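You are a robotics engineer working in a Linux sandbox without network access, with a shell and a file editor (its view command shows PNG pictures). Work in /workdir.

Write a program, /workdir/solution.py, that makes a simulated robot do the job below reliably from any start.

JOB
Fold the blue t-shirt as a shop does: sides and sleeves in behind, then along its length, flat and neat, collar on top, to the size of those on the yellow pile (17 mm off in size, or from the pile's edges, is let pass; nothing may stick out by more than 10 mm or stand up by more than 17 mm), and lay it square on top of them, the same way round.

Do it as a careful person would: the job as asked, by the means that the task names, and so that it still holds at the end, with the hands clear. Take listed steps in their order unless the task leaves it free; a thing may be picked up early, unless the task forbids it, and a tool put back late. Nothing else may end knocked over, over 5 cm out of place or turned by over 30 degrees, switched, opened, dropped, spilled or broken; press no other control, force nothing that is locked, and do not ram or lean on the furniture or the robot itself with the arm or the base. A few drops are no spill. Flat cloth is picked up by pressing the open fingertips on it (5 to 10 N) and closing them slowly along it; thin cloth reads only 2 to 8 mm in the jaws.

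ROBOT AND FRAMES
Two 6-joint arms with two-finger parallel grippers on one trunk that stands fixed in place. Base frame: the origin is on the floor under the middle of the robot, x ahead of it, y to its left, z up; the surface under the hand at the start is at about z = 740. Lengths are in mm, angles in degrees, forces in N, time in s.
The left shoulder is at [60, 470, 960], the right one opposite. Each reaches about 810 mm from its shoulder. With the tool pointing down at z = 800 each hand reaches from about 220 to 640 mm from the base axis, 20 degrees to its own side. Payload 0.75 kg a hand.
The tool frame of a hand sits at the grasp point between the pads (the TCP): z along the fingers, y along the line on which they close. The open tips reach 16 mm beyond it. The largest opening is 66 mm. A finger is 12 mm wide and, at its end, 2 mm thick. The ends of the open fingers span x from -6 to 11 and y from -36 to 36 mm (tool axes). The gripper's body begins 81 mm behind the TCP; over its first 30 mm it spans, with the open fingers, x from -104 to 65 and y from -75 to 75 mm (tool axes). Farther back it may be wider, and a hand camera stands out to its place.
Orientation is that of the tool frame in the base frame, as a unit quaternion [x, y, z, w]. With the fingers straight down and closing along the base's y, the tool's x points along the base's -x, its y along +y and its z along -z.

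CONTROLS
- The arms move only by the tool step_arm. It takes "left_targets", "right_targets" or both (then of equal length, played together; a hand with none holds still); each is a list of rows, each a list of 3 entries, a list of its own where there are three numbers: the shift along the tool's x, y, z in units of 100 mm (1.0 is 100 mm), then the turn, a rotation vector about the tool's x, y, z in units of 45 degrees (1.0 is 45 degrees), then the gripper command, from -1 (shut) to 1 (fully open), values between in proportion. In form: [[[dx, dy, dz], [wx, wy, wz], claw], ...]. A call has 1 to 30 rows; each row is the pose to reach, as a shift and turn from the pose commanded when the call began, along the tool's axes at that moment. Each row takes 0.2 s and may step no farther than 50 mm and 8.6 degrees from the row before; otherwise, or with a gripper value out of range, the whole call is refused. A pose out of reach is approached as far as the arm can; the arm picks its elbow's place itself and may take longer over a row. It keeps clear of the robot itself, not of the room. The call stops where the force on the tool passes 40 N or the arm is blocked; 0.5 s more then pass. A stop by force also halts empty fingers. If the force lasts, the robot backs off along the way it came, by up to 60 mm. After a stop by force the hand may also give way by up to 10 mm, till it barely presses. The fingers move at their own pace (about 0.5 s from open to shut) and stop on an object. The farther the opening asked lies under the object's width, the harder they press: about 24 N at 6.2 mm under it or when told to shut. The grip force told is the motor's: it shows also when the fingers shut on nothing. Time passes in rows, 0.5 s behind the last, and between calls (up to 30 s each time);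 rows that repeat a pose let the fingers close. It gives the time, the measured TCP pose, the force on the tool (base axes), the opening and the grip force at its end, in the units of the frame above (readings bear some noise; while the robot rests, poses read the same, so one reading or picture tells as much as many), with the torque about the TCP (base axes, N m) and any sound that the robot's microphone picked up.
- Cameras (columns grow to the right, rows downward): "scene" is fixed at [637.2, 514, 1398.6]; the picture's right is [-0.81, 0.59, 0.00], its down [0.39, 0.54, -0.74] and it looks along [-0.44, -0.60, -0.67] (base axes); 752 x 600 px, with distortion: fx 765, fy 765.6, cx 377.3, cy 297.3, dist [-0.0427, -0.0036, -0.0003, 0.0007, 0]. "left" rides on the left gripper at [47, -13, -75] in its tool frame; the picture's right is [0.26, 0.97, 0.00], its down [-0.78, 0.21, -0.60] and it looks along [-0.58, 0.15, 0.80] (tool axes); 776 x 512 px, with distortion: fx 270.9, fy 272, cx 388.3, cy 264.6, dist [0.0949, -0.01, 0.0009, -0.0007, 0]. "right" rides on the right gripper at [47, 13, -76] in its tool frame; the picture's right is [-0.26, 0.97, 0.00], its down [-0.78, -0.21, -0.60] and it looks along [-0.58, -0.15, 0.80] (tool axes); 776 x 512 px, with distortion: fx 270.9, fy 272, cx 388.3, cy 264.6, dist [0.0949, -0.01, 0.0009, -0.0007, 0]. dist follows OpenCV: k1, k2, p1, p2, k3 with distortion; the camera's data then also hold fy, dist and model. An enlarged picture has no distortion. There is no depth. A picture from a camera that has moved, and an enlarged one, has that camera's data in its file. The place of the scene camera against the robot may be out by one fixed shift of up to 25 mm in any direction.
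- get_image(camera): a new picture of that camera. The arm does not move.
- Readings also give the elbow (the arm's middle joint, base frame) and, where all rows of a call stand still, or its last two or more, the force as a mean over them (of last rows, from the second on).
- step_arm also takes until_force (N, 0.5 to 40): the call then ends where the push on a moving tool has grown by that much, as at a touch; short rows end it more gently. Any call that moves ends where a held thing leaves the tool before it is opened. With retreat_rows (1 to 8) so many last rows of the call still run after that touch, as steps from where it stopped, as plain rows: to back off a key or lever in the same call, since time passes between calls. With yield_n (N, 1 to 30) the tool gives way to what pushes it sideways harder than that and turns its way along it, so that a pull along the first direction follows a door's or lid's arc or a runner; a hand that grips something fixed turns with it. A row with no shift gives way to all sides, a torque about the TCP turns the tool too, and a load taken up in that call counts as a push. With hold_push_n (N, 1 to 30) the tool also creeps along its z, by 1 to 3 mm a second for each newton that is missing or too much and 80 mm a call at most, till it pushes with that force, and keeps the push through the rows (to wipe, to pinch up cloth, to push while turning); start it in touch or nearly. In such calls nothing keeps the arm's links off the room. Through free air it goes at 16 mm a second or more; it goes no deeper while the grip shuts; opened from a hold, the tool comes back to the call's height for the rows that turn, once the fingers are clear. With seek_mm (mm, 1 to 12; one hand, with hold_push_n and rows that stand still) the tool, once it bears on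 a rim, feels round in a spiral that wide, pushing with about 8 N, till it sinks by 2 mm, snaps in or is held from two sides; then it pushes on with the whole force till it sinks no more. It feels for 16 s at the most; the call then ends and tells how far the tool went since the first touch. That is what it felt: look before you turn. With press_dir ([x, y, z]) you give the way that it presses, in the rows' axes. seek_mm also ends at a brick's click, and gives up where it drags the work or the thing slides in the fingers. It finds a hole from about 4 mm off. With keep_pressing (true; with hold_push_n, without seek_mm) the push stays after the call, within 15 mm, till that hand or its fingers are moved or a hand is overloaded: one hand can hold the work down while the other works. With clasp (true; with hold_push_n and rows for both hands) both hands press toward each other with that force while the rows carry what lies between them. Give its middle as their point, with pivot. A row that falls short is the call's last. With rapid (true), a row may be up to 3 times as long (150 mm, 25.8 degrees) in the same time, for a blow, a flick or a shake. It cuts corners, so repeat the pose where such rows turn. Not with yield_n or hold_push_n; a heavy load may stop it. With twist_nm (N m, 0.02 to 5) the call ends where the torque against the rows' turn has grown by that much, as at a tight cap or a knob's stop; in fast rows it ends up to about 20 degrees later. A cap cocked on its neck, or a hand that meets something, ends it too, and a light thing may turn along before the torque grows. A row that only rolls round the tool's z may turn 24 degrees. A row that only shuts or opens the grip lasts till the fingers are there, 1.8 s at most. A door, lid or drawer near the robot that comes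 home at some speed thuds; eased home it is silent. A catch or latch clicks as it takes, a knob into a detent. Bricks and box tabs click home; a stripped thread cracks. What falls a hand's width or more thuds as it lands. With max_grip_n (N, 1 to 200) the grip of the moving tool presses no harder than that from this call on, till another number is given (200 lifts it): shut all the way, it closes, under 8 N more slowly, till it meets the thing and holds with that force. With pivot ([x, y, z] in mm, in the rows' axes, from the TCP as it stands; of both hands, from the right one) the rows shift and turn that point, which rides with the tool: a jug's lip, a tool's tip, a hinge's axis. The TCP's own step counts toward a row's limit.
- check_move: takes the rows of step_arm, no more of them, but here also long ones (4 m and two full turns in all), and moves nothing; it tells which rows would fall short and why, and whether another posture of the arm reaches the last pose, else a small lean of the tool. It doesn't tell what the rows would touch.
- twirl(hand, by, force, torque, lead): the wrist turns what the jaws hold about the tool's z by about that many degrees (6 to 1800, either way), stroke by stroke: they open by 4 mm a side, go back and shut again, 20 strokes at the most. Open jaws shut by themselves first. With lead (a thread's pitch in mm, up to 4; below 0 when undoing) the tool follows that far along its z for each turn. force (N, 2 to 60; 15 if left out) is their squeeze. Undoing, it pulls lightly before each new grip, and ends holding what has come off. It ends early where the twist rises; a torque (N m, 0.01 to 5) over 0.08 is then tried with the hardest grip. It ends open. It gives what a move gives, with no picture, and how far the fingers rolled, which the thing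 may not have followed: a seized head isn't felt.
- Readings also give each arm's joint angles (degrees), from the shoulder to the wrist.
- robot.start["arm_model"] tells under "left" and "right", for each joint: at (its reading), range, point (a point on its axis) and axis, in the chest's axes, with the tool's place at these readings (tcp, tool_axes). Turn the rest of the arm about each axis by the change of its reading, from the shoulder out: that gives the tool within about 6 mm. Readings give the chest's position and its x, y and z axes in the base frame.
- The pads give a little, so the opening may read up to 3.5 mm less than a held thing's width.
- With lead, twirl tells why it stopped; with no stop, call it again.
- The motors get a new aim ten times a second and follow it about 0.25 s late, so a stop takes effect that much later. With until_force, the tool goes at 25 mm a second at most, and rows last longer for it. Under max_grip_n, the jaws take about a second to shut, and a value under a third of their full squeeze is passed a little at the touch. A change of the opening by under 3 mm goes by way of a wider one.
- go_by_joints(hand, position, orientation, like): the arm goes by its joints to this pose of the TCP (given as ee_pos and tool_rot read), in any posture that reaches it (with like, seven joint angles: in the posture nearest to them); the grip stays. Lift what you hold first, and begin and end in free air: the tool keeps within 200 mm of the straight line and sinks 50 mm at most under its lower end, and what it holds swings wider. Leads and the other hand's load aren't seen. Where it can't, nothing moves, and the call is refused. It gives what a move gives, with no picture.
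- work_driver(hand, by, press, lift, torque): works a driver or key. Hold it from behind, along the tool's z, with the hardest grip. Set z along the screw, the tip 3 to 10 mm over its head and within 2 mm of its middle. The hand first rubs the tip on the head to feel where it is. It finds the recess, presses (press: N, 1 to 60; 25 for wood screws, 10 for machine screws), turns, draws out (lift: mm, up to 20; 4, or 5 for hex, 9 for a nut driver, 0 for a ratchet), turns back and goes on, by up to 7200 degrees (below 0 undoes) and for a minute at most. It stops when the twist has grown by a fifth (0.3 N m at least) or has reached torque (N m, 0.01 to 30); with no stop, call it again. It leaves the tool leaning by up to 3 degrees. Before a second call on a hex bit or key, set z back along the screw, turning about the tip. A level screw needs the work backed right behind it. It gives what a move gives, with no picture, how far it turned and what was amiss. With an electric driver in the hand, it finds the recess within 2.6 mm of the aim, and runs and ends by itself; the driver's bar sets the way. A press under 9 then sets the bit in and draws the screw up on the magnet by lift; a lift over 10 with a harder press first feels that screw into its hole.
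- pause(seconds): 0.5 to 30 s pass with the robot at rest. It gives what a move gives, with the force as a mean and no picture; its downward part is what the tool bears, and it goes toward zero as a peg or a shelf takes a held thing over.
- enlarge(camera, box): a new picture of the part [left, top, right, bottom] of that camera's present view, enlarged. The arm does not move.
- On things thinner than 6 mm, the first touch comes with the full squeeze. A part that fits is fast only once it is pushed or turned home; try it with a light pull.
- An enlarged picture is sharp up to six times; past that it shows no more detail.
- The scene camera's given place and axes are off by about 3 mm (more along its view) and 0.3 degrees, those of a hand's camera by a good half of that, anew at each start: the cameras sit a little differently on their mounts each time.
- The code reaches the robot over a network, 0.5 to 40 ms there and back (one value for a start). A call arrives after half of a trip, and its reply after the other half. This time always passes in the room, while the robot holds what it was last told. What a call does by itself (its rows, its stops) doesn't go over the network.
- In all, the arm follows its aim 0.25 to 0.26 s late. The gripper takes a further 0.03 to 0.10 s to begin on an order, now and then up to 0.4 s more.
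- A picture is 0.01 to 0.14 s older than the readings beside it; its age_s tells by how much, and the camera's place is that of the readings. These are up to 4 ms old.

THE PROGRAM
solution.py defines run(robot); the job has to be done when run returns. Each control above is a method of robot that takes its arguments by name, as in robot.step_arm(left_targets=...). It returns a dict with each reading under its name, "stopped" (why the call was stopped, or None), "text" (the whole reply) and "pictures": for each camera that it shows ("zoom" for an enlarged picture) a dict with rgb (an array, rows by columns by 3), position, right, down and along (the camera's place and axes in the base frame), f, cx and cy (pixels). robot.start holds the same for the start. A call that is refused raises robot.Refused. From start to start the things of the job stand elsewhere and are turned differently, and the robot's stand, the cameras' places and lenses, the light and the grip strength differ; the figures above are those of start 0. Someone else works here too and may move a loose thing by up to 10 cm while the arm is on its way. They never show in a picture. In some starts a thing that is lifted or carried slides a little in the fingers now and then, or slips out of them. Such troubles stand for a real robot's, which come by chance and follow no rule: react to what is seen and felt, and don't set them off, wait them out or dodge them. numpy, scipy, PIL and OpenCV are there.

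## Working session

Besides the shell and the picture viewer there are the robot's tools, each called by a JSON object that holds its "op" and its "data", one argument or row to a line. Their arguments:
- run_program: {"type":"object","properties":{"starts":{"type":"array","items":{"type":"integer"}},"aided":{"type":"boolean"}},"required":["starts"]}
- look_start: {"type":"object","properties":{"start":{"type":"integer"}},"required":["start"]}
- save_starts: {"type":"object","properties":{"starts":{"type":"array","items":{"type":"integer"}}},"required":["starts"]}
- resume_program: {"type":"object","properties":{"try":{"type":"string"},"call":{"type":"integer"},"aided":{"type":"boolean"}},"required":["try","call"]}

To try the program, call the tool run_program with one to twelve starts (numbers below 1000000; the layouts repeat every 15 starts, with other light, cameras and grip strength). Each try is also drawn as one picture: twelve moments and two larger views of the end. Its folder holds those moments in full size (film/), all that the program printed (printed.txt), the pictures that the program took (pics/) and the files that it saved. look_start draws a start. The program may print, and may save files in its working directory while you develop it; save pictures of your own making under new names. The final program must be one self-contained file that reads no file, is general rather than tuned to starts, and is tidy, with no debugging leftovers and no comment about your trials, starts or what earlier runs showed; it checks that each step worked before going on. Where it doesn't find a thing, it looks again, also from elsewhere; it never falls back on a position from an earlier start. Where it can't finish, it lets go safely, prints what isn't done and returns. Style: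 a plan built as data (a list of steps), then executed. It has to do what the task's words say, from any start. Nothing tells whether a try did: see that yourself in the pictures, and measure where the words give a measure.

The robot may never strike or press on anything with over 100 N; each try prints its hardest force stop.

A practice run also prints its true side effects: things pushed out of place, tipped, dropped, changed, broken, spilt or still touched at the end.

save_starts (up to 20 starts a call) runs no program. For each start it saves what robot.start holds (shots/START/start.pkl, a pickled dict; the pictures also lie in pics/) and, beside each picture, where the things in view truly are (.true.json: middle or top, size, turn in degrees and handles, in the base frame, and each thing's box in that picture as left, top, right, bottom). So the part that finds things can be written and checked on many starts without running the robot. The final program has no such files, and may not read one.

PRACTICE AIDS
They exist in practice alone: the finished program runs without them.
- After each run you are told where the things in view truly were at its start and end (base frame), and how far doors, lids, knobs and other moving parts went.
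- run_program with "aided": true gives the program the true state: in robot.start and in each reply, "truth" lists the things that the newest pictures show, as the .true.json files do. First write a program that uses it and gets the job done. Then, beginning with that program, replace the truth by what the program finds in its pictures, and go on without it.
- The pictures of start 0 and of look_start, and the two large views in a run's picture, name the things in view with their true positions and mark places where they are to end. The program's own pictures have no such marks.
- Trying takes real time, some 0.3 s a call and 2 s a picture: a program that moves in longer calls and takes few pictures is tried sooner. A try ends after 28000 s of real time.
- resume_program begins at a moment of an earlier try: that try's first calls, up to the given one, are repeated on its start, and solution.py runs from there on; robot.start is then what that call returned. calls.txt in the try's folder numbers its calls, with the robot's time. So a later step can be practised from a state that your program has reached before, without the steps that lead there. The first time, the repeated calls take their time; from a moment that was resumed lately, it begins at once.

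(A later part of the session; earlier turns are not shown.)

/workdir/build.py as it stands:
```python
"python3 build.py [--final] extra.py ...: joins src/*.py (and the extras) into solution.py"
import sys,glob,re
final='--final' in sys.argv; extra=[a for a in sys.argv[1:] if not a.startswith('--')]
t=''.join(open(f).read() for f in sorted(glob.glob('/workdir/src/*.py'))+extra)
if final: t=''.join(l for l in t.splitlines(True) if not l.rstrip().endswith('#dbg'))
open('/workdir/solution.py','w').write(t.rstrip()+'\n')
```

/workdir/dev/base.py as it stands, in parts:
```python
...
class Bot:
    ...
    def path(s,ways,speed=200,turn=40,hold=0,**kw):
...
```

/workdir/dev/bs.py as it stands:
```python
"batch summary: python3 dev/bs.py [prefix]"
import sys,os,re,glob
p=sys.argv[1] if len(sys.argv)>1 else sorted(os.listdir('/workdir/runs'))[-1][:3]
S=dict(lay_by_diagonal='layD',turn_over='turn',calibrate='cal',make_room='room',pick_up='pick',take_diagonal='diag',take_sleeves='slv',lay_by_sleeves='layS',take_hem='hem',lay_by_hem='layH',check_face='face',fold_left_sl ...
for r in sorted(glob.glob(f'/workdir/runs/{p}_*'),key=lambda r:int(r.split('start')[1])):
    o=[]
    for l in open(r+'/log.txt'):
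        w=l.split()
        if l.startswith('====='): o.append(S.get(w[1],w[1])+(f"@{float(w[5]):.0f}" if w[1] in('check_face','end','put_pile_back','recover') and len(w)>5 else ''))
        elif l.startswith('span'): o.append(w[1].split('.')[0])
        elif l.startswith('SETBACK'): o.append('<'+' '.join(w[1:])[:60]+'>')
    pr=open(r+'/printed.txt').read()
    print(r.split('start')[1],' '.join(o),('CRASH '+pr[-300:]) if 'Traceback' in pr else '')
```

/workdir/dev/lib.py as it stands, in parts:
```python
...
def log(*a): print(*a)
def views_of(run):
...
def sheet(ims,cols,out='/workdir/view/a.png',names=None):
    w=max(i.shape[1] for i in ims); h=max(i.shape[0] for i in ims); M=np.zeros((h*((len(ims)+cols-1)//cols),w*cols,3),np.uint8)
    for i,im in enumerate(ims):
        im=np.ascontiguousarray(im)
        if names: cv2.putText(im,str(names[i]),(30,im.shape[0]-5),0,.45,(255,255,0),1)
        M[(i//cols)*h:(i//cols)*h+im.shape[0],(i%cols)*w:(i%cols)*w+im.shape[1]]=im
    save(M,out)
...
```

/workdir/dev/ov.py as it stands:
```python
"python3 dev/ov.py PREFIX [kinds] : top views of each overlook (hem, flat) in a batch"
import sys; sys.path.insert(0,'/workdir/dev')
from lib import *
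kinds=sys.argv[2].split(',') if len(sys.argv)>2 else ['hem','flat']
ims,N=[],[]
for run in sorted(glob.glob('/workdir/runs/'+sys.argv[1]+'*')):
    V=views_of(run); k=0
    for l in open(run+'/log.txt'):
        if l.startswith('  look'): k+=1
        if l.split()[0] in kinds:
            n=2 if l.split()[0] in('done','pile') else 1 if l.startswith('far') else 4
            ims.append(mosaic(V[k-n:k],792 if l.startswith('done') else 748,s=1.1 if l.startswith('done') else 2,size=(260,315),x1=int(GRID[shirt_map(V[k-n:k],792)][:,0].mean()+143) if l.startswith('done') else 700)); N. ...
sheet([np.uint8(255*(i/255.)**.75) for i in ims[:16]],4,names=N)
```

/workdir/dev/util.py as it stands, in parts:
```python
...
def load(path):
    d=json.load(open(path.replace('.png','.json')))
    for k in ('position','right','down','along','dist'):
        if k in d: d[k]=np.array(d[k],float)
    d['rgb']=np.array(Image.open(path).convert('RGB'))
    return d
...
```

```bash
cd /workdir; python3 dev/bs.py; grep -h '^done\|^bulge\|^line' runs/107_*/log.txt | cut -c1-200; python3 dev/ov.py 107 flat,done
```

```text
75 cal room pick diag 332 446 layD slv <the loose sleeve is not drawn out> room pick diag 422 layD slv layS hem turn lay_flat check_flat tuck_right check_right tuck_left check_strip draw lay check_packet back@380 end@412 
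77 cal room pick diag 344 446 layD slv layS hem turn <the cloth slipped out of the fingers> diag <the tip hangs too low to be taken> diag <the tip hangs too low to be taken> diag <the tip hangs too low to be taken> diag 
81 cal room pick diag 317 None None 421 layD slv layS hem turn lay_flat check_flat tuck_right check_right tuck_left check_strip draw lay check_packet back@403 end@455 
85 cal room pick diag 366 424 layD slv <the loose sleeve is not drawn out> room pick diag 480 layD slv <the loose sleeve is not drawn out> room pick diag 477 layD slv <the loose sleeve is not drawn out> room pick 
86 cal room pick diag 339 454 layD slv slv layS hem turn hem turn lay_flat <the cloth slipped out of the fingers> room pick 
88 cal room pick diag 347 457 layD slv layS hem turn hem turn lay_flat check_flat tuck_right <the fingers did not get the cloth> check_flat tuck_right check_right tuck_left check_strip draw lay check_packet back@400 end@470 
bulge 4.8
bulge 5.0 1.8
line -8.1 -9.5
done [ 1. -3.] [220. 216.] far,left,near,right [-7.  9. -5. 15.] widths [174, 186, 194, 202, 208]
bulge 13.7
bulge 4.5 5.1
line -16.2 -20.1
done [12.  8.] [230. 228.] far,left,near,right [  9.  26. -13.  10.] widths [184, 192, 202, 216, 224]
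bulge 6.2
bulge 15.0 2.8
line -11.0 -9.7
done [-1.5 -8.5] [236.  203.9] far,left,near,right [-1.1 -1.1  3.2 14.8] widths [154, 172, 188, 196, 190, 172]
```

View /workdir/view/a.png

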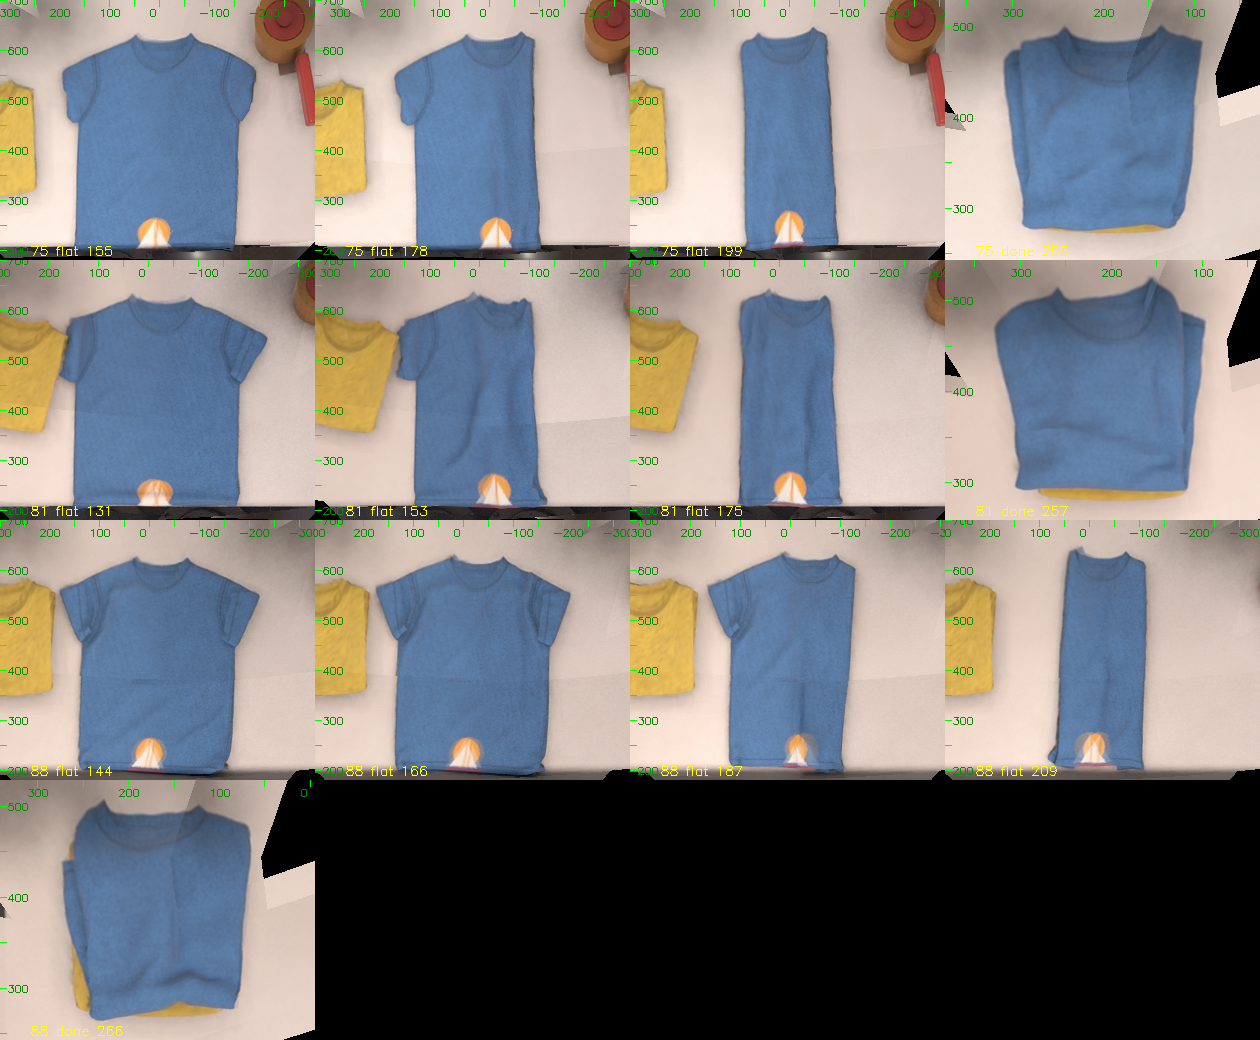

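```bash
cd /workdir && for r in runs/09[5-9]* runs/10*; do d=$(grep '^done' $r/log.txt | cut -c1-150); [ -n "$d" ] && echo "$r $d" && grep '^flat' $r/log.txt | tail -1 | python3 -c "
import sys,re
for l in sys.stdin:
    a=re.findall(r'\[([^\]]*)\]',l); L=eval('['+a[1]+']'); R=eval('['+a[2]+']'); print('      strip',[x-y for x,y in zip(L,R)])"; done; cat dev/sc.py; ls runs/107_start75/pics | grep scene | grep png | tr '\n' ' '; grep '^peek' runs/107_start75/log.txt | cut -c1-260 | tail -14
```

```text
runs/095_start7 done [-14.  -9.] [246. 254.] widths [160, 184, 220, 244, 236]
      strip [156, 162, 166, 170, 169, 170, 179, 186]
runs/097_start7 done [-8.3 -4.7] [255.1 248.3] widths [166, 186, 206, 212, 228]
      strip [156, 162, 166, 170, 169, 170, 180, 186]
runs/100_start7 done [-19. -12.] [238. 210.] widths [166, 176, 188, 204, 204]
runs/103_start42 done [13. -1.] [224. 192.] widths [144, 162, 168, 182, 188]
      strip [146, 148, 155, 158, 156, 157, 162, 159]
runs/105_start58 done [ 5.6 -3. ] [228.1 191. ] far,left,near,right [ 3.6 -3.1 -7.6  2.2] widths [138, 150, 160, 174, 184]
      strip [133, 144, 148, 150, 152, 152, 164, 165]
runs/106_start63 done [-2. -8.] [228. 206.] far,left,near,right [-7.6 -1.  -2.  15. ] widths [174, 182, 192, 200, 202]
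      strip [190, 182, 185, 182, 179, 174, 174, 169]
runs/106_start65 done [ 10. -11.] [230. 226.] far,left,near,right [  5.   6. -11.  26.] widths [194, 194, 200, 220, 204]
      strip [173, 170, 170, 173, 174, 173, 178, 175]
runs/106_start73 done [  1.7 -15.9] [224.8 181.4] far,left,near,right [ -1.5 -19.8  -6.3  10.2] widths [162, 166, 166, 170, 178]
      strip [172, 165, 168, 166, 160, 160, 154, 149]
runs/107_start75 done [ 1. -3.] [220. 216.] far,left,near,right [-7.  9. -5. 15.] widths [174, 186, 194, 202, 208]
      strip [179, 176, 176, 172, 168, 168, 166, 168]
runs/107_start81 done [12.  8.] [230. 228.] far,left,near,right [  9.  26. -13.  10.] widths [184, 192, 202, 216, 224]
      strip [195, 192, 186, 184, 178, 176, 180, 174]
runs/107_start88 done [-1.5 -8.5] [236.  203.9] far,left,near,right [-1.1 -1.1  3.2 14.8] widths [154, 172, 188, 196, 190, 172]
      strip [174, 166, 164, 166, 166, 161, 159, 153]
"python3 dev/sc.py RUN [scene idx list] [hand idx list] z : scene pictures + top views"
import sys; sys.path.insert(0,'/workdir/dev')
from lib import *
run='/workdir/runs/'+sys.argv[1]
fs=sorted(glob.glob(run+'/pics/*scene.png'))
idx=[i for i in eval(sys.argv[2]) if -len(fs)<=i<len(fs)]
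def crop(im):
    l=np.log(im+6.); m=ndimage.binary_opening(l[...,2]-l[...,0]>.55,iterations=2); r,c=np.nonzero(m)
    if len(r)<50 or os.environ.get('FULL'): return cv2.resize(im,(420,335),interpolation=cv2.INTER_AREA)
    r0=int(np.clip(np.median(r)-190,0,im.shape[0]-335)); c0=int(np.clip(np.median(c)-210,0,im.shape[1]-420)); return im[r0:r0+335,c0:c0+420]
ims=[crop(load(fs[i])['rgb']) for i in idx]
N=[os.path.basename(fs[i]) for i in idx]
if len(sys.argv)>3 and sys.argv[3]:
    V=views_of(run)
    for g in eval(sys.argv[3]):
        if not -len(V)<=g[0]<len(V): continue
        vs=[V[i] for i in g]; z=float(sys.argv[4]) if len(sys.argv)>4 else 750
        ims.append(mosaic(vs,z)); N.append(vs[0].n)
if not ims: ims=[cv2.resize(np.array(Image.open(sorted(glob.glob(run+'/film/*.png'))[-1]).convert('RGB'))[:,70:570],(420,335))]
sheet([np.uint8(255*(i/255.)**.75) for i in ims],min(3,len(ims)),names=N+['end'])
000_scene.png 025_scene.png 083_scene.png 084_scene.png 094_scene.png 135_scene.png 147_scene.png 158_scene.png 170_scene.png 181_scene.png 192_scene.png 206_scene.png 215_scene.png 229_scene.png 235_scene.png 239_scene.png 247_scene.png 251_scene.png 259_scene.png 271_scene.png 273_scene.png 276_scene.png 287_scene.png 291_scene.png 299_scene.png 303_scene.png 311_scene.png peek flat [array([ 294.,  178., 1154.]), array([ 296., -157., 1153.])] [[[196.0, 38.0, 743.0], [204.0, -40.0, 741.0], [538.0, -23.0, 741.0], [541.0, 27.0, 753.0]], [625.0, 10.0, 742.0], 768.0] [([415.0, 335.0], -86.0)]
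peek pile [array([ 343.,  374., 1060.]), array([ 331., -297., 1077.])] [[[196.0, 38.0, 743.0], [204.0, -40.0, 741.0], [538.0, -23.0, 741.0], [541.0, 27.0, 753.0]], [625.0, 10.0, 742.0], 768.0] [([415.0, 335.0], -86.0)]
peek push [array([559., 337., 751.]), array([ 331., -298., 1076.])] [[[196.0, 38.0, 743.0], [204.0, -40.0, 741.0], [538.0, -23.0, 741.0], [541.0, 27.0, 753.0]], [625.0, 10.0, 742.0], 768.0] [([415.0, 335.0], -86.0)]
peek pile [array([ 311.,  375., 1061.]), array([ 332., -299., 1076.])] [[[196.0, 38.0, 743.0], [204.0, -40.0, 741.0], [538.0, -23.0, 741.0], [541.0, 27.0, 753.0]], [625.0, 10.0, 742.0], 768.0] [([384.0, 341.0], -88.0)]
peek push [array([383., 467., 753.]), array([ 331., -299., 1076.])] [[[196.0, 38.0, 743.0], [204.0, -40.0, 741.0], [538.0, -23.0, 741.0], [541.0, 27.0, 753.0]], [625.0, 10.0, 742.0], 768.0] [([384.0, 341.0], -88.0)]
peek pile [array([ 312.,  235., 1057.]), array([ 331., -299., 1077.])] [[[196.0, 38.0, 743.0], [204.0, -40.0, 741.0], [538.0, -23.0, 741.0], [541.0, 27.0, 753.0]], [625.0, 10.0, 742.0], 768.0] [([384.0, 204.0], -91.0)]
peek hung [array([555.,  65., 971.]), array([560., -42., 956.])] [[[547.0, 77.0, 778.0], [552.0, -50.0, 767.0], [546.0, 11.0, 810.0], [581.0, 25.0, 843.0]], [611.0, 24.0, 777.0], 993.0] [([384.0, 204.0], -91.0)]
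peek behind [array([538., 258., 984.]), array([534., 150., 997.])] [[[527.0, 256.0, 790.0], [559.0, 182.0, 817.0], [521.0, 209.0, 859.0], [554.0, 195.0, 874.0]], [591.0, 162.0, 813.0], 1020.0] [([384.0, 204.0], -91.0)]
peek laid [array([308., 259., 805.]), array([310., 145., 801.])] [[[476.0, 278.0, 789.0], [470.0, 135.0, 793.0], [424.0, 212.0, 788.0], [433.0, 206.0, 797.0]], [486.0, 191.0, 783.0], 830.0] [([384.0, 204.0], -91.0)]
peek done [array([ 312.,  242., 1056.]), array([ 331., -300., 1074.])] [[[477.0, 278.0, 789.0], [470.0, 135.0, 792.0], [425.0, 212.0, 787.0], [434.0, 206.0, 797.0]], [487.0, 191.0, 783.0], 814.0] [([384.0, 204.0], -91.0)]
peek push [array([387.,  81., 752.]), array([ 331., -300., 1076.])] [[[477.0, 278.0, 789.0], [470.0, 135.0, 792.0], [425.0, 212.0, 787.0], [434.0, 206.0, 797.0]], [487.0, 191.0, 783.0], 814.0] [([384.0, 204.0], -91.0)]
peek pile [array([ 313.,  375., 1060.]), array([ 331., -301., 1077.])] [[[477.0, 414.0, 788.0], [474.0, 271.0, 792.0], [426.0, 347.0, 787.0], [436.0, 341.0, 797.0]], [490.0, 327.0, 783.0], 815.0] [([386.0, 332.0], -88.0)]
peek push [array([246., 337., 755.]), array([ 331., -300., 1077.])] [[[477.0, 414.0, 788.0], [474.0, 271.0, 792.0], [426.0, 347.0, 787.0], [436.0, 341.0, 797.0]], [490.0, 327.0, 783.0], 815.0] [([386.0, 332.0], -88.0)]
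peek pile [array([ 344.,  374., 1058.]), array([ 331., -300., 1078.])] [[[509.0, 405.0, 788.0], [499.0, 262.0, 791.0], [455.0, 340.0, 787.0], [464.0, 334.0, 796.0]], [517.0, 318.0, 783.0], 815.0] [([414.0, 328.0], -91.0)]
```

```bash
cd /workdir && cat dev/lib.py | sed -n 1,80p; python3 - <<'E'
import sys; sys.path.insert(0,'dev')
from lib import *
ims=[];N=[]
for run in ('107_start75','107_start81','107_start88'):
    L=[l.split()[1] for l in open(f'runs/{run}/log.txt') if l.startswith('peek')]
    fs=sorted(glob.glob(f'runs/{run}/pics/*scene.png'))[1:]
    print(len(L),len(fs))
    for tag in ('hung','behind','laid'):
        f=fs[len(L)-1-L[::-1].index(tag)]; im=load(f)['rgb']
        l=np.log(im+6.); m=ndimage.binary_opening(l[...,2]-l[...,0]>.55,iterations=2); r,c=np.nonzero(m)
        r0=int(np.clip(np.median(r)-150,0,600-280)); c0=int(np.clip(np.median(c)-140,0,752-280))
        ims.append(cv2.resize(im[r0:r0+280,c0:c0+280],(360,360),interpolation=cv2.INTER_CUBIC)); N.append(run+tag)
    V=[v for v in views_of(run) if v.hand=='right'][-1]
    ims.append(cv2.resize(V.rgb[0:400,190:590],(360,360))); N.append('side')
sheet([np.uint8(255*(i/255.)**.75) for i in ims],4,names=N)
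E
```

```text
import sys,os,glob,json,re,numpy as np,cv2,runpy
from PIL import Image
sys.path.insert(0,'/workdir/dev')
from util import load,save
_c=os.getcwd(); os.chdir('/tmp')
exec(''.join(open(f).read() for f in sorted(glob.glob('/workdir/src/*.py'))))
os.chdir(_c)
def log(*a): print(*a)
def views_of(run):
    "views of a try, from its log"
    L=[(m.group(1),int(m.group(2)),json.loads(m.group(3))) for m in re.finditer(r'look (\w+) (\d+) (.*)',open(run+'/log.txt').read())]
    fs=sorted(f for f in glob.glob(run+'/pics/*.png') if re.search(r'\d_(left|right).png',f))[-len(L):]
    V=[]
    for f,(h,n,(q,z)) in zip(fs,L):
        assert h in f,(f,h)
        v=View(load(f),h,np.array(q),np.array(z)); v.n=n; v.f=f; V.append(v)
    return V
def top(v,z=742,xr=(170,720),yr=(-450,450),s=1.5,dim=True):
    xs=np.arange(xr[1],xr[0],-s); ys=np.arange(yr[1],yr[0],-s)
    P=np.stack(list(np.meshgrid(xs,ys,indexing='ij'))+[np.full((len(xs),len(ys)),z)],-1)
    c,r,ok=v.project(P); im=cv2.remap(v.rgb,np.float32(c),np.float32(r),cv2.INTER_LINEAR)
    if dim: im[~ok]=im[~ok]//2
    for x in range(200,800,100): cv2.line(im,(0,int((xr[1]-x)/s)),(8,int((xr[1]-x)/s)),(0,255,0)); cv2.putText(im,str(x),(9,int((xr[1]-x)/s)+4),0,.35,(0,255,0))
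    for y in range(-600,700,100): cv2.line(im,(int((yr[1]-y)/s),0),(int((yr[1]-y)/s),8),(0,255,0)); cv2.putText(im,str(y),(int((yr[1]-y)/s)-10,18),0,.35,(0,255,0))
    return im
def raw(v,k=.5): return cv2.resize(v.rgb[::-1,::-1],None,fx=k,fy=k,interpolation=cv2.INTER_AREA)
def sheet(ims,cols,out='/workdir/view/a.png',names=None):
    w=max(i.shape[1] for i in ims); h=max(i.shape[0] for i in ims); M=np.zeros((h*((len(ims)+cols-1)//cols),w*cols,3),np.uint8)
    for i,im in enumerate(ims):
        im=np.ascontiguousarray(im)
        if names: cv2.putText(im,str(names[i]),(30,im.shape[0]-5),0,.45,(255,255,0),1)
        M[(i//cols)*h:(i//cols)*h+im.shape[0],(i%cols)*w:(i%cols)*w+im.shape[1]]=im
    save(M,out)
def mosaic(vs,z=750,s=1.5,size=(335,420),yc=None,x1=700):
    if yc is None:
        try: yc=GRID[shirt_map(vs,z)][:,1].mean()
        except Setback: yc=0
    xs=x1-s*np.arange(size[0]); ys=yc+s*size[1]/2-s*np.arange(size[1])
    Pn=np.stack(list(np.meshgrid(xs,ys,indexing='ij'))+[np.full(size,z)],-1); T=np.zeros(size+(3,)); W=np.zeros(size)
    for v in vs:
        c,r,ok=v.project(Pn); d=np.linalg.norm(Pn-v.position,axis=-1); w=ok*((v.position[2]-z)/d)**30/d**2
        T+=w[...,None]*cv2.remap(v.rgb,np.float32(c),np.float32(r),cv2.INTER_CUBIC); W+=w
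    im=np.uint8(T/np.maximum(W,1e-300)[...,None])
    for x in range(200,800,50): cv2.line(im,(0,int((x1-x)/s)),(6,int((x1-x)/s)),(0,255,0)); x%100 or cv2.putText(im,str(x),(7,int((x1-x)/s)+4),0,.35,(0,120,0))
    for y in range(-600,700,50): cv2.line(im,(int((ys[0]-y)/s),0),(int((ys[0]-y)/s),6),(0,255,0)); y%100 or cv2.putText(im,str(y),(int((ys[0]-y)/s)-10,16),0,.35,(0,120,0))
    return im
26 26Traceback (most recent call last):
  File "<stdin>", line 13, in <module>
  File "/workdir/dev/lib.py", line 11, in views_of
    L=[(m.group(1),int(m.group(2)),json.loads(m.group(3))) for m in re.finditer(r'look (\w+) (\d+) (.*)',open(run+'/log.txt').read())]
                                                                                                         ~~~~^^^^^^^^^^^^^^^^
FileNotFoundError: [Errno 2] No such file or directory: '107_start75/log.txt'
```

View /workdir/view/a.png

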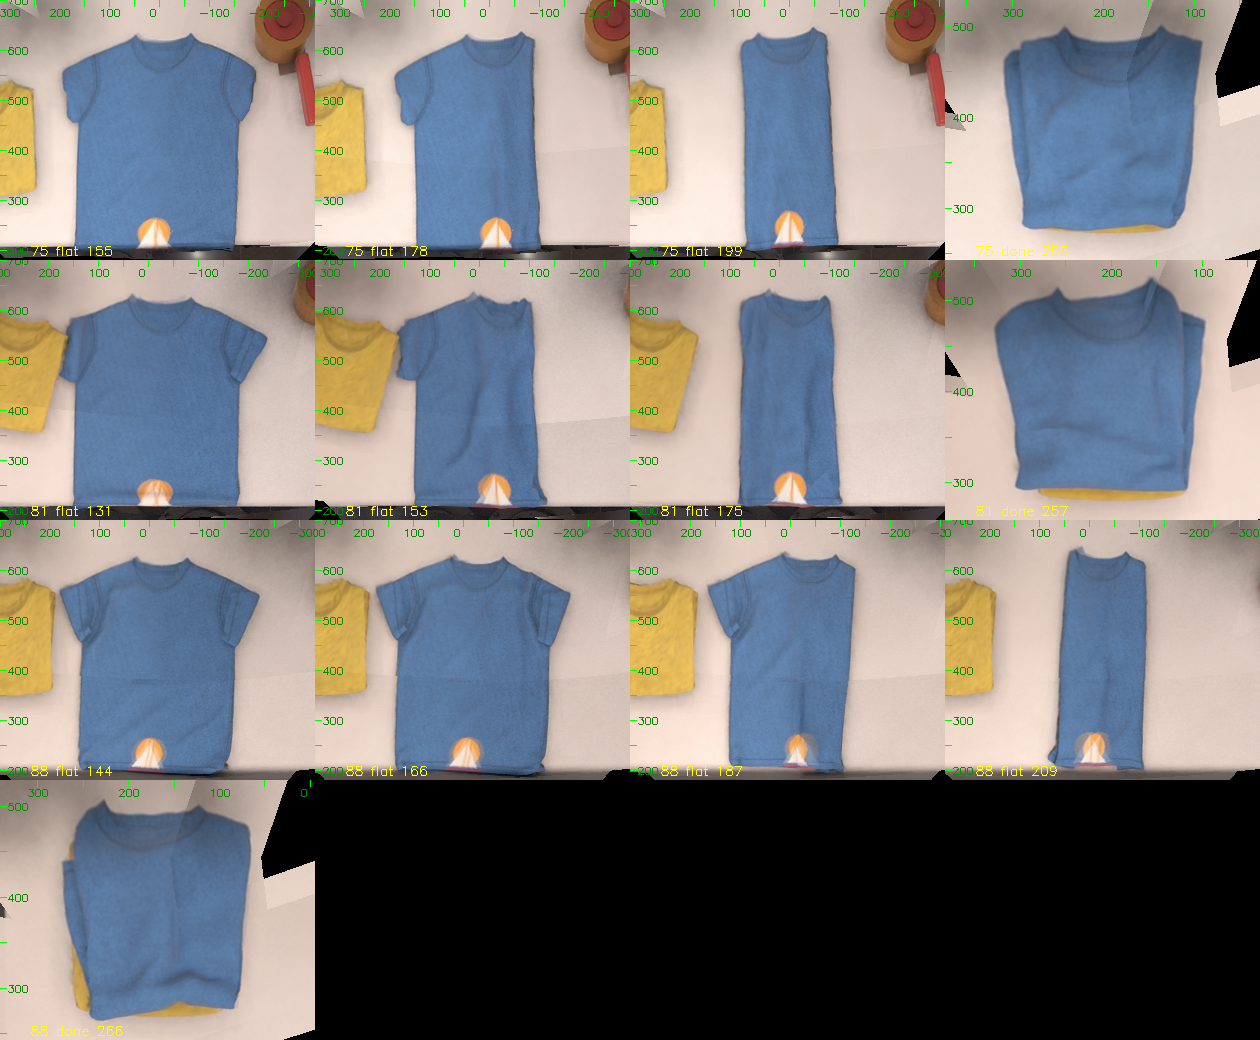

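```bash
cd /workdir && cat > dev/ly.py <<'E'
"python3 dev/ly.py RUN... : moments of lay_on_pile"
import sys; sys.path.insert(0,'/workdir/dev')
from lib import *
ims=[];N=[]
for run in sys.argv[1:]:
    L=[l.split()[1] for l in open(f'runs/{run}/log.txt') if l.startswith('peek')]
    fs=sorted(glob.glob(f'runs/{run}/pics/*scene.png'))[-len(L):]
    for tag in ('hung','behind','laid'):
        f=fs[len(L)-1-L[::-1].index(tag)]; im=load(f)['rgb']
        l=np.log(im+6.); m=ndimage.binary_opening(l[...,2]-l[...,0]>.55,iterations=2); r,c=np.nonzero(m)
        r0=int(np.clip(np.median(r)-150,0,600-280)); c0=int(np.clip(np.median(c)-140,0,752-280))
        ims.append(cv2.resize(im[r0:r0+280,c0:c0+280],(340,340),interpolation=cv2.INTER_CUBIC)); N.append(run+tag)
    V=[v for v in views_of('runs/'+run) if v.hand=='right'][-1]
    ims.append(cv2.resize(V.rgb[::-1,::-1][60:460,190:590],(340,340))); N.append('side')
sheet([np.uint8(255*(i/255.)**.75) for i in ims],4,names=N)
E
python3 dev/ly.py 107_start75 107_start81 107_start88
```

```text
(no output)
```

View /workdir/view/a.png

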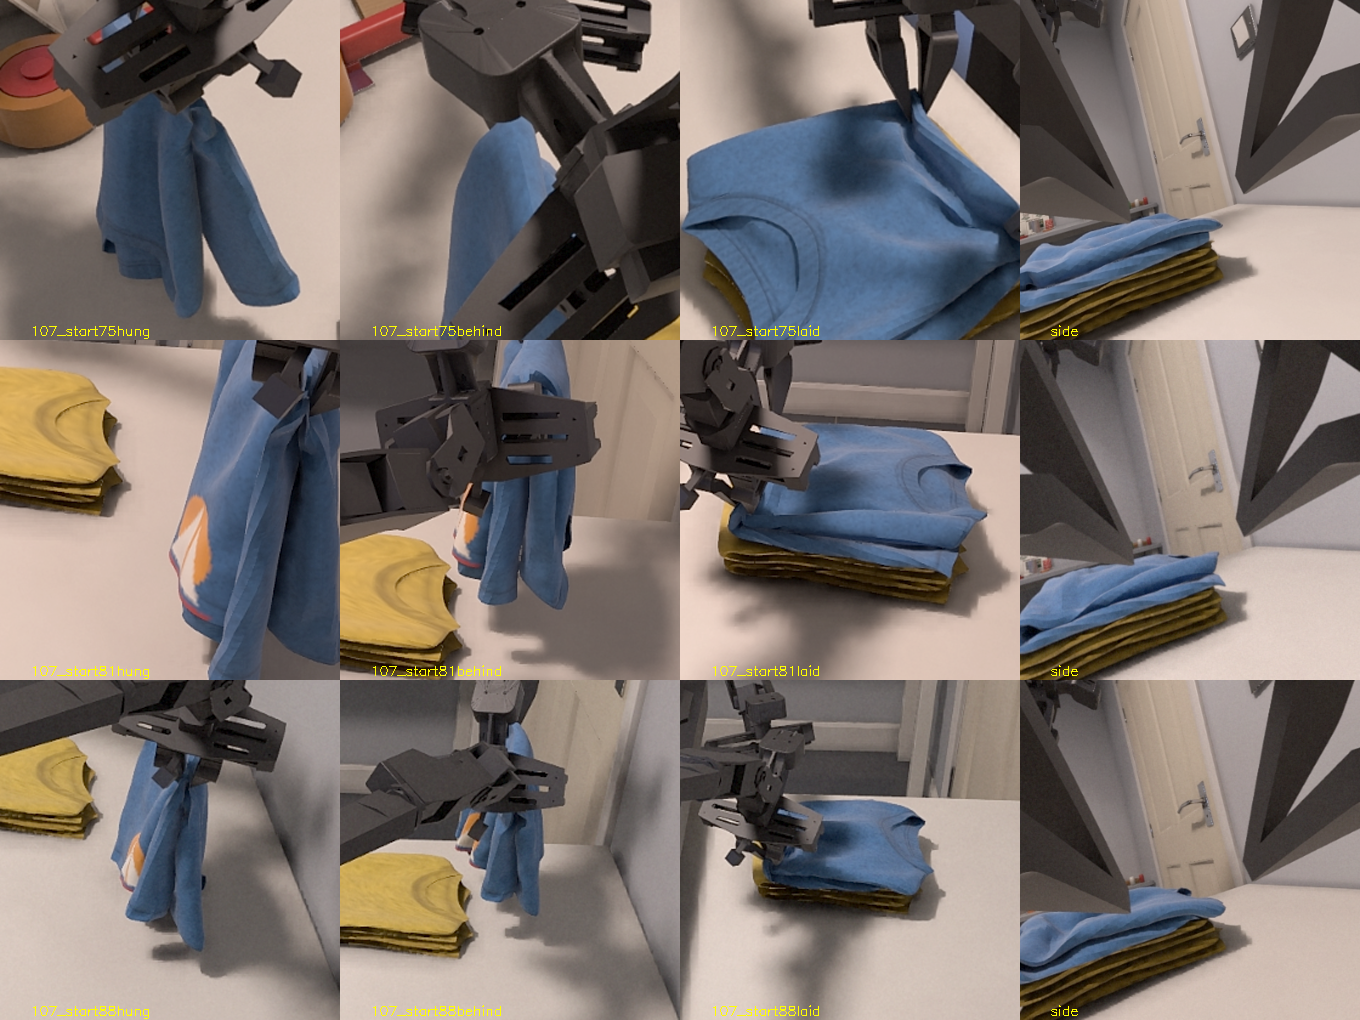

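```bash
cd /workdir && ls runs/097_start7 runs/100_start7 | head -30; for r in 095_start7 097_start7 098_start7 099_start7 100_start7 103_start42 105_start58; do echo $r; grep '^half\|^peek hung\|^peek laid\|^widths' runs/$r/log.txt | cut -c1-230; done; cat dev/resume.py; grep '=====' runs/107_start75/log.txt | tail -8;  grep '=====' runs/106_start73/log.txt | tail -6; grep '=====' runs/106_start63/log.txt | tail -6
```

```text
runs/097_start7:
calls.txt
film
film.png
log.txt
pics
printed.txt
solution.py
state_1.pkl
state_13.pkl
state_47.pkl

runs/100_start7:
calls.txt
film
film.png
log.txt
pics
printed.txt
solution.py
state_1.pkl
state_28.pkl
095_start7
peek hung [array([426.,  84., 866.]), array([433., -43., 866.])] [[[302.0, -2.0, 741.0], [306.0, 65.0, 745.0], [524.0, 108.0, 741.0], [481.0, -32.0, 741.0]], [592.0, 33.0, 746.0], 883.0] [([394.0, 223.0], -86.0)]
peek hung [array([ 474.,   83., 1022.]), array([ 480.,  -40., 1025.])] [[[427.0, -49.0, 849.0], [443.0, 83.0, 848.0], [476.0, 58.0, 823.0], [460.0, -41.0, 851.0]], [516.0, 26.0, 821.0], 1041.0] [([394.0, 223.0], -86.0)]
097_start7
peek hung [array([570.,  91., 919.]), array([578., -35., 918.])] [[[548.0, -57.0, 757.0], [524.0, 108.0, 769.0], [541.0, 88.0, 742.0], [541.0, 14.0, 754.0]], [638.0, 54.0, 749.0], 937.0] [([353.0, 245.0], -88.0)]
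peek hung [array([535.,  94., 906.]), array([541., -39., 906.])] [[[514.0, -65.0, 746.0], [506.0, 106.0, 755.0], [544.0, 86.0, 744.0], [550.0, 19.0, 741.0]], [639.0, 54.0, 752.0], 925.0] [([353.0, 245.0], -88.0)]
peek hung [array([469.,  92., 860.]), array([475., -46., 857.])] [[[493.0, -101.0, 742.0], [487.0, 103.0, 752.0], [542.0, 87.0, 741.0], [549.0, 23.0, 741.0]], [642.0, 52.0, 747.0], 880.0] [([353.0, 245.0], -88.0)]
098_start7
widths [7.0, 7.1]
widths [6.6, 7.0]
widths [6.6, 7.0]
widths [6.6, 7.0]
widths [6.5, 7.0]
widths [6.6, 7.0]
099_start7
100_start7
widths [6.1, 6.8]
widths [4.9, 6.6]
widths [4.9, 6.6]
widths [4.9, 6.6]
widths [4.9, 6.6]
widths [4.8, 6.6]
widths [4.9, 6.6]
103_start42
widths [6.8, 6.5] [array([0.1, 1. , 0. ]), array([0.1, 1. , 0. ])]
widths [5.0, 4.3]
widths [3.2, 7.2]
widths [7.2, 6.8] 47.7 9.3
peek hung [array([485.,  91., 898.]), array([501.,  -6., 904.])] [[[432.0, 50.0, 742.0], [445.0, -25.0, 742.0], [494.0, -12.0, 754.0], [498.0, 37.0, 769.0]], [566.0, 2.0, 742.0], 922.0] [([318.0, 232.0], -90.0)]
peek laid [array([239., 292., 801.]), array([242., 192., 793.])] [[[407.0, 297.0, 796.0], [414.0, 155.0, 808.0], [395.0, 220.0, 797.0], [369.0, 257.0, 805.0]], [414.0, 217.0, 798.0], 828.0] [([318.0, 232.0], -90.0)]
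widths [6.8, 6.5]
105_start58
widths [2.5, 2.0]
widths [5.5, 3.0]
widths [2.8, 2.0]
widths [6.8, 7.5]
half 45.4 -5.0
peek hung [array([568.,   0., 900.]), array([558., -92., 902.])] [[[484.0, -36.0, 741.0], [494.0, -60.0, 741.0], [531.0, -122.0, 747.0], [548.0, -12.0, 741.0]], [626.0, -49.0, 742.0], 916.0] [([397.0, 160.0], -92.0)]
peek laid [array([316., 200., 807.]), array([321., 108., 806.])] [[[483.0, 183.0, 783.0], [474.0, 120.0, 786.0], [457.0, 67.0, 787.0], [464.0, 192.0, 794.0]], [511.0, 161.0, 782.0], 831.0] [([397.0, 160.0], -92.0)]
widths [6.5, 7.5]
"python3 dev/resume.py RUN CALL(state number) [STEP] [python lines...] : builds solution.py that goes on from that state"
import sys,base64,subprocess,pickle
run,n=sys.argv[1:3]; raw=open(f'/workdir/runs/{run}/state_{n}.pkl','rb').read()
step=sys.argv[3] if len(sys.argv)>3 and sys.argv[3]!='-' else pickle.loads(raw)[2]
open('/workdir/dev/_r.py','w').write(f'''
import base64
STATE=pickle.loads(base64.b64decode({base64.b64encode(raw)!r}))
def RESUME(job,actions):
    vars(job).update(STATE[0]); vars(job.arms).update(STATE[1]); job.setbacks=0
    if 'planned' not in STATE[1]: A=job.arms; A.planned={{h:offset_joints(h,A.sent[h],A.zero[h]) for h in HANDS}}; A.sent={{h:forward(h,A.sent[h]) for h in HANDS}}
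    d=job.pile or dict(centre=np.array([400,335.])); job.pile=Outline.__new__(Outline); vars(job.pile).update(d)
    if isinstance(job.shirt, dict): d=job.shirt; job.shirt=Outline.__new__(Outline); vars(job.shirt).update(d)
    return [a.__name__ for a in actions].index({step!r})
_run=run
def run(robot):
    robot.start=STATE[1]['reading']; _run(robot)
'''+'\n'.join(open(a).read() if a.endswith('.py') else a for a in sys.argv[4:])+'\n')
subprocess.run(['python3','/workdir/build.py','/workdir/dev/_r.py']); tm=pickle.loads(raw)[1]['reading']['time']; print('resume',run,'call',[l.split()[0] for l in open(f'/workdir/runs/{run}/calls.txt') if l.split()[0].isdigit() and abs(float(l.split()[1])-tm)<.11],step)
===== check_right call 172 t 254.3
===== tuck_left call 179 t 257.7
===== check_strip call 193 t 285.1
===== draw_pile_near call 200 t 288.6
===== lay_on_pile call 230 t 328.3
===== check_packet call 252 t 376.5
===== put_pile_back call 257 t 379.8
===== end call 281 t 412.0
===== check_strip call 159 t 253.5
===== draw_pile_near call 166 t 256.9
===== lay_on_pile call 209 t 312.9
===== check_packet call 227 t 353.8
===== put_pile_back call 232 t 357.4
===== end call 280 t 428.6
===== check_strip call 253 t 414.6
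===== draw_pile_near call 260 t 418.1
===== lay_on_pile call 278 t 443.2
===== check_packet call 296 t 491.1
===== put_pile_back call 301 t 494.6
===== end call 313 t 513.3
```

```bash
cd /workdir && python3 dev/ov.py 107 sleeves,hem; grep -h '^sleeves\|^hem\|^span\|^peek diag' runs/107_start85/log.txt runs/107_start75/log.txt | cut -c1-230
```

```text
span 366.8
span 424.9
peek diag [array([ 297.,  125., 1153.]), array([ 295., -289., 1158.])] [[[446.0, -108.0, 753.0], [285.0, 80.0, 746.0], [300.0, 106.0, 748.0], [284.0, -330.0, 741.0]], [408.0, -119.0, 748.0], 796.0] [([389.0, 213.0], -88.0)]
sleeves left {'left': (43.4), 'right': (43.2)} {'left': array([399.5, -12.2]), 'right': array([ 278. , -335.4])}
span 480.8
peek diag [array([ 297.,  126., 1151.]), array([ 295., -290., 1159.])] [[[443.0, -117.0, 743.0], [263.0, 100.0, 742.0], [258.0, 89.0, 766.0], [262.0, -375.0, 747.0]], [349.0, -143.0, 748.0], 776.0] [([389.0, 213.0], -88.0)]
sleeves left {'left': (47.9), 'right': (43.6)} {'left': array([ 441.6, -107.2]), 'right': array([ 250.5, -380.9])}
span 477.0
peek diag [array([ 297.,  125., 1152.]), array([ 295., -289., 1159.])] [[[432.0, -99.0, 742.0], [263.0, 124.0, 747.0], [250.0, 108.0, 768.0], [284.0, -362.0, 755.0]], [338.0, -130.0, 747.0], 775.0] [([389.0, 213.0], -88.0)]
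sleeves left {'left': (44.4), 'right': (43.6)} {'left': array([427.4, -83.3]), 'right': array([ 263.5, -365. ])}
span 332.7
span 446.8
peek diag [array([ 295.,  192., 1155.]), array([ 296., -144., 1151.])] [[[518.0, 88.0, 742.0], [512.0, -206.0, 742.0], [298.0, -269.0, 752.0], [268.0, 181.0, 755.0]], [310.0, -46.0, 750.0], 788.0] [([415.0, 335.0], -86.0)]
sleeves left {'left': (126.9), 'right': (122.1)} {'left': array([548.6,  72.9]), 'right': array([ 280.3, -271.6])}
span 422.8
peek diag [array([ 296.,  191., 1154.]), array([ 296., -143., 1149.])] [[[265.0, 222.0, 742.0], [465.0, 9.0, 749.0], [270.0, -274.0, 759.0], [486.0, 89.0, 741.0]], [418.0, -159.0, 742.0], 775.0] [([415.0, 335.0], -86.0)]
sleeves left {'left': (115.7), 'right': (81.2)} {'left': array([493.6,  91. ]), 'right': array([ 272., -274.])}
hem {'left': array([297.5, 197.4]), 'right': array([ 288.6, -112.7])} 310.2 -1.6 print 1328.0
```

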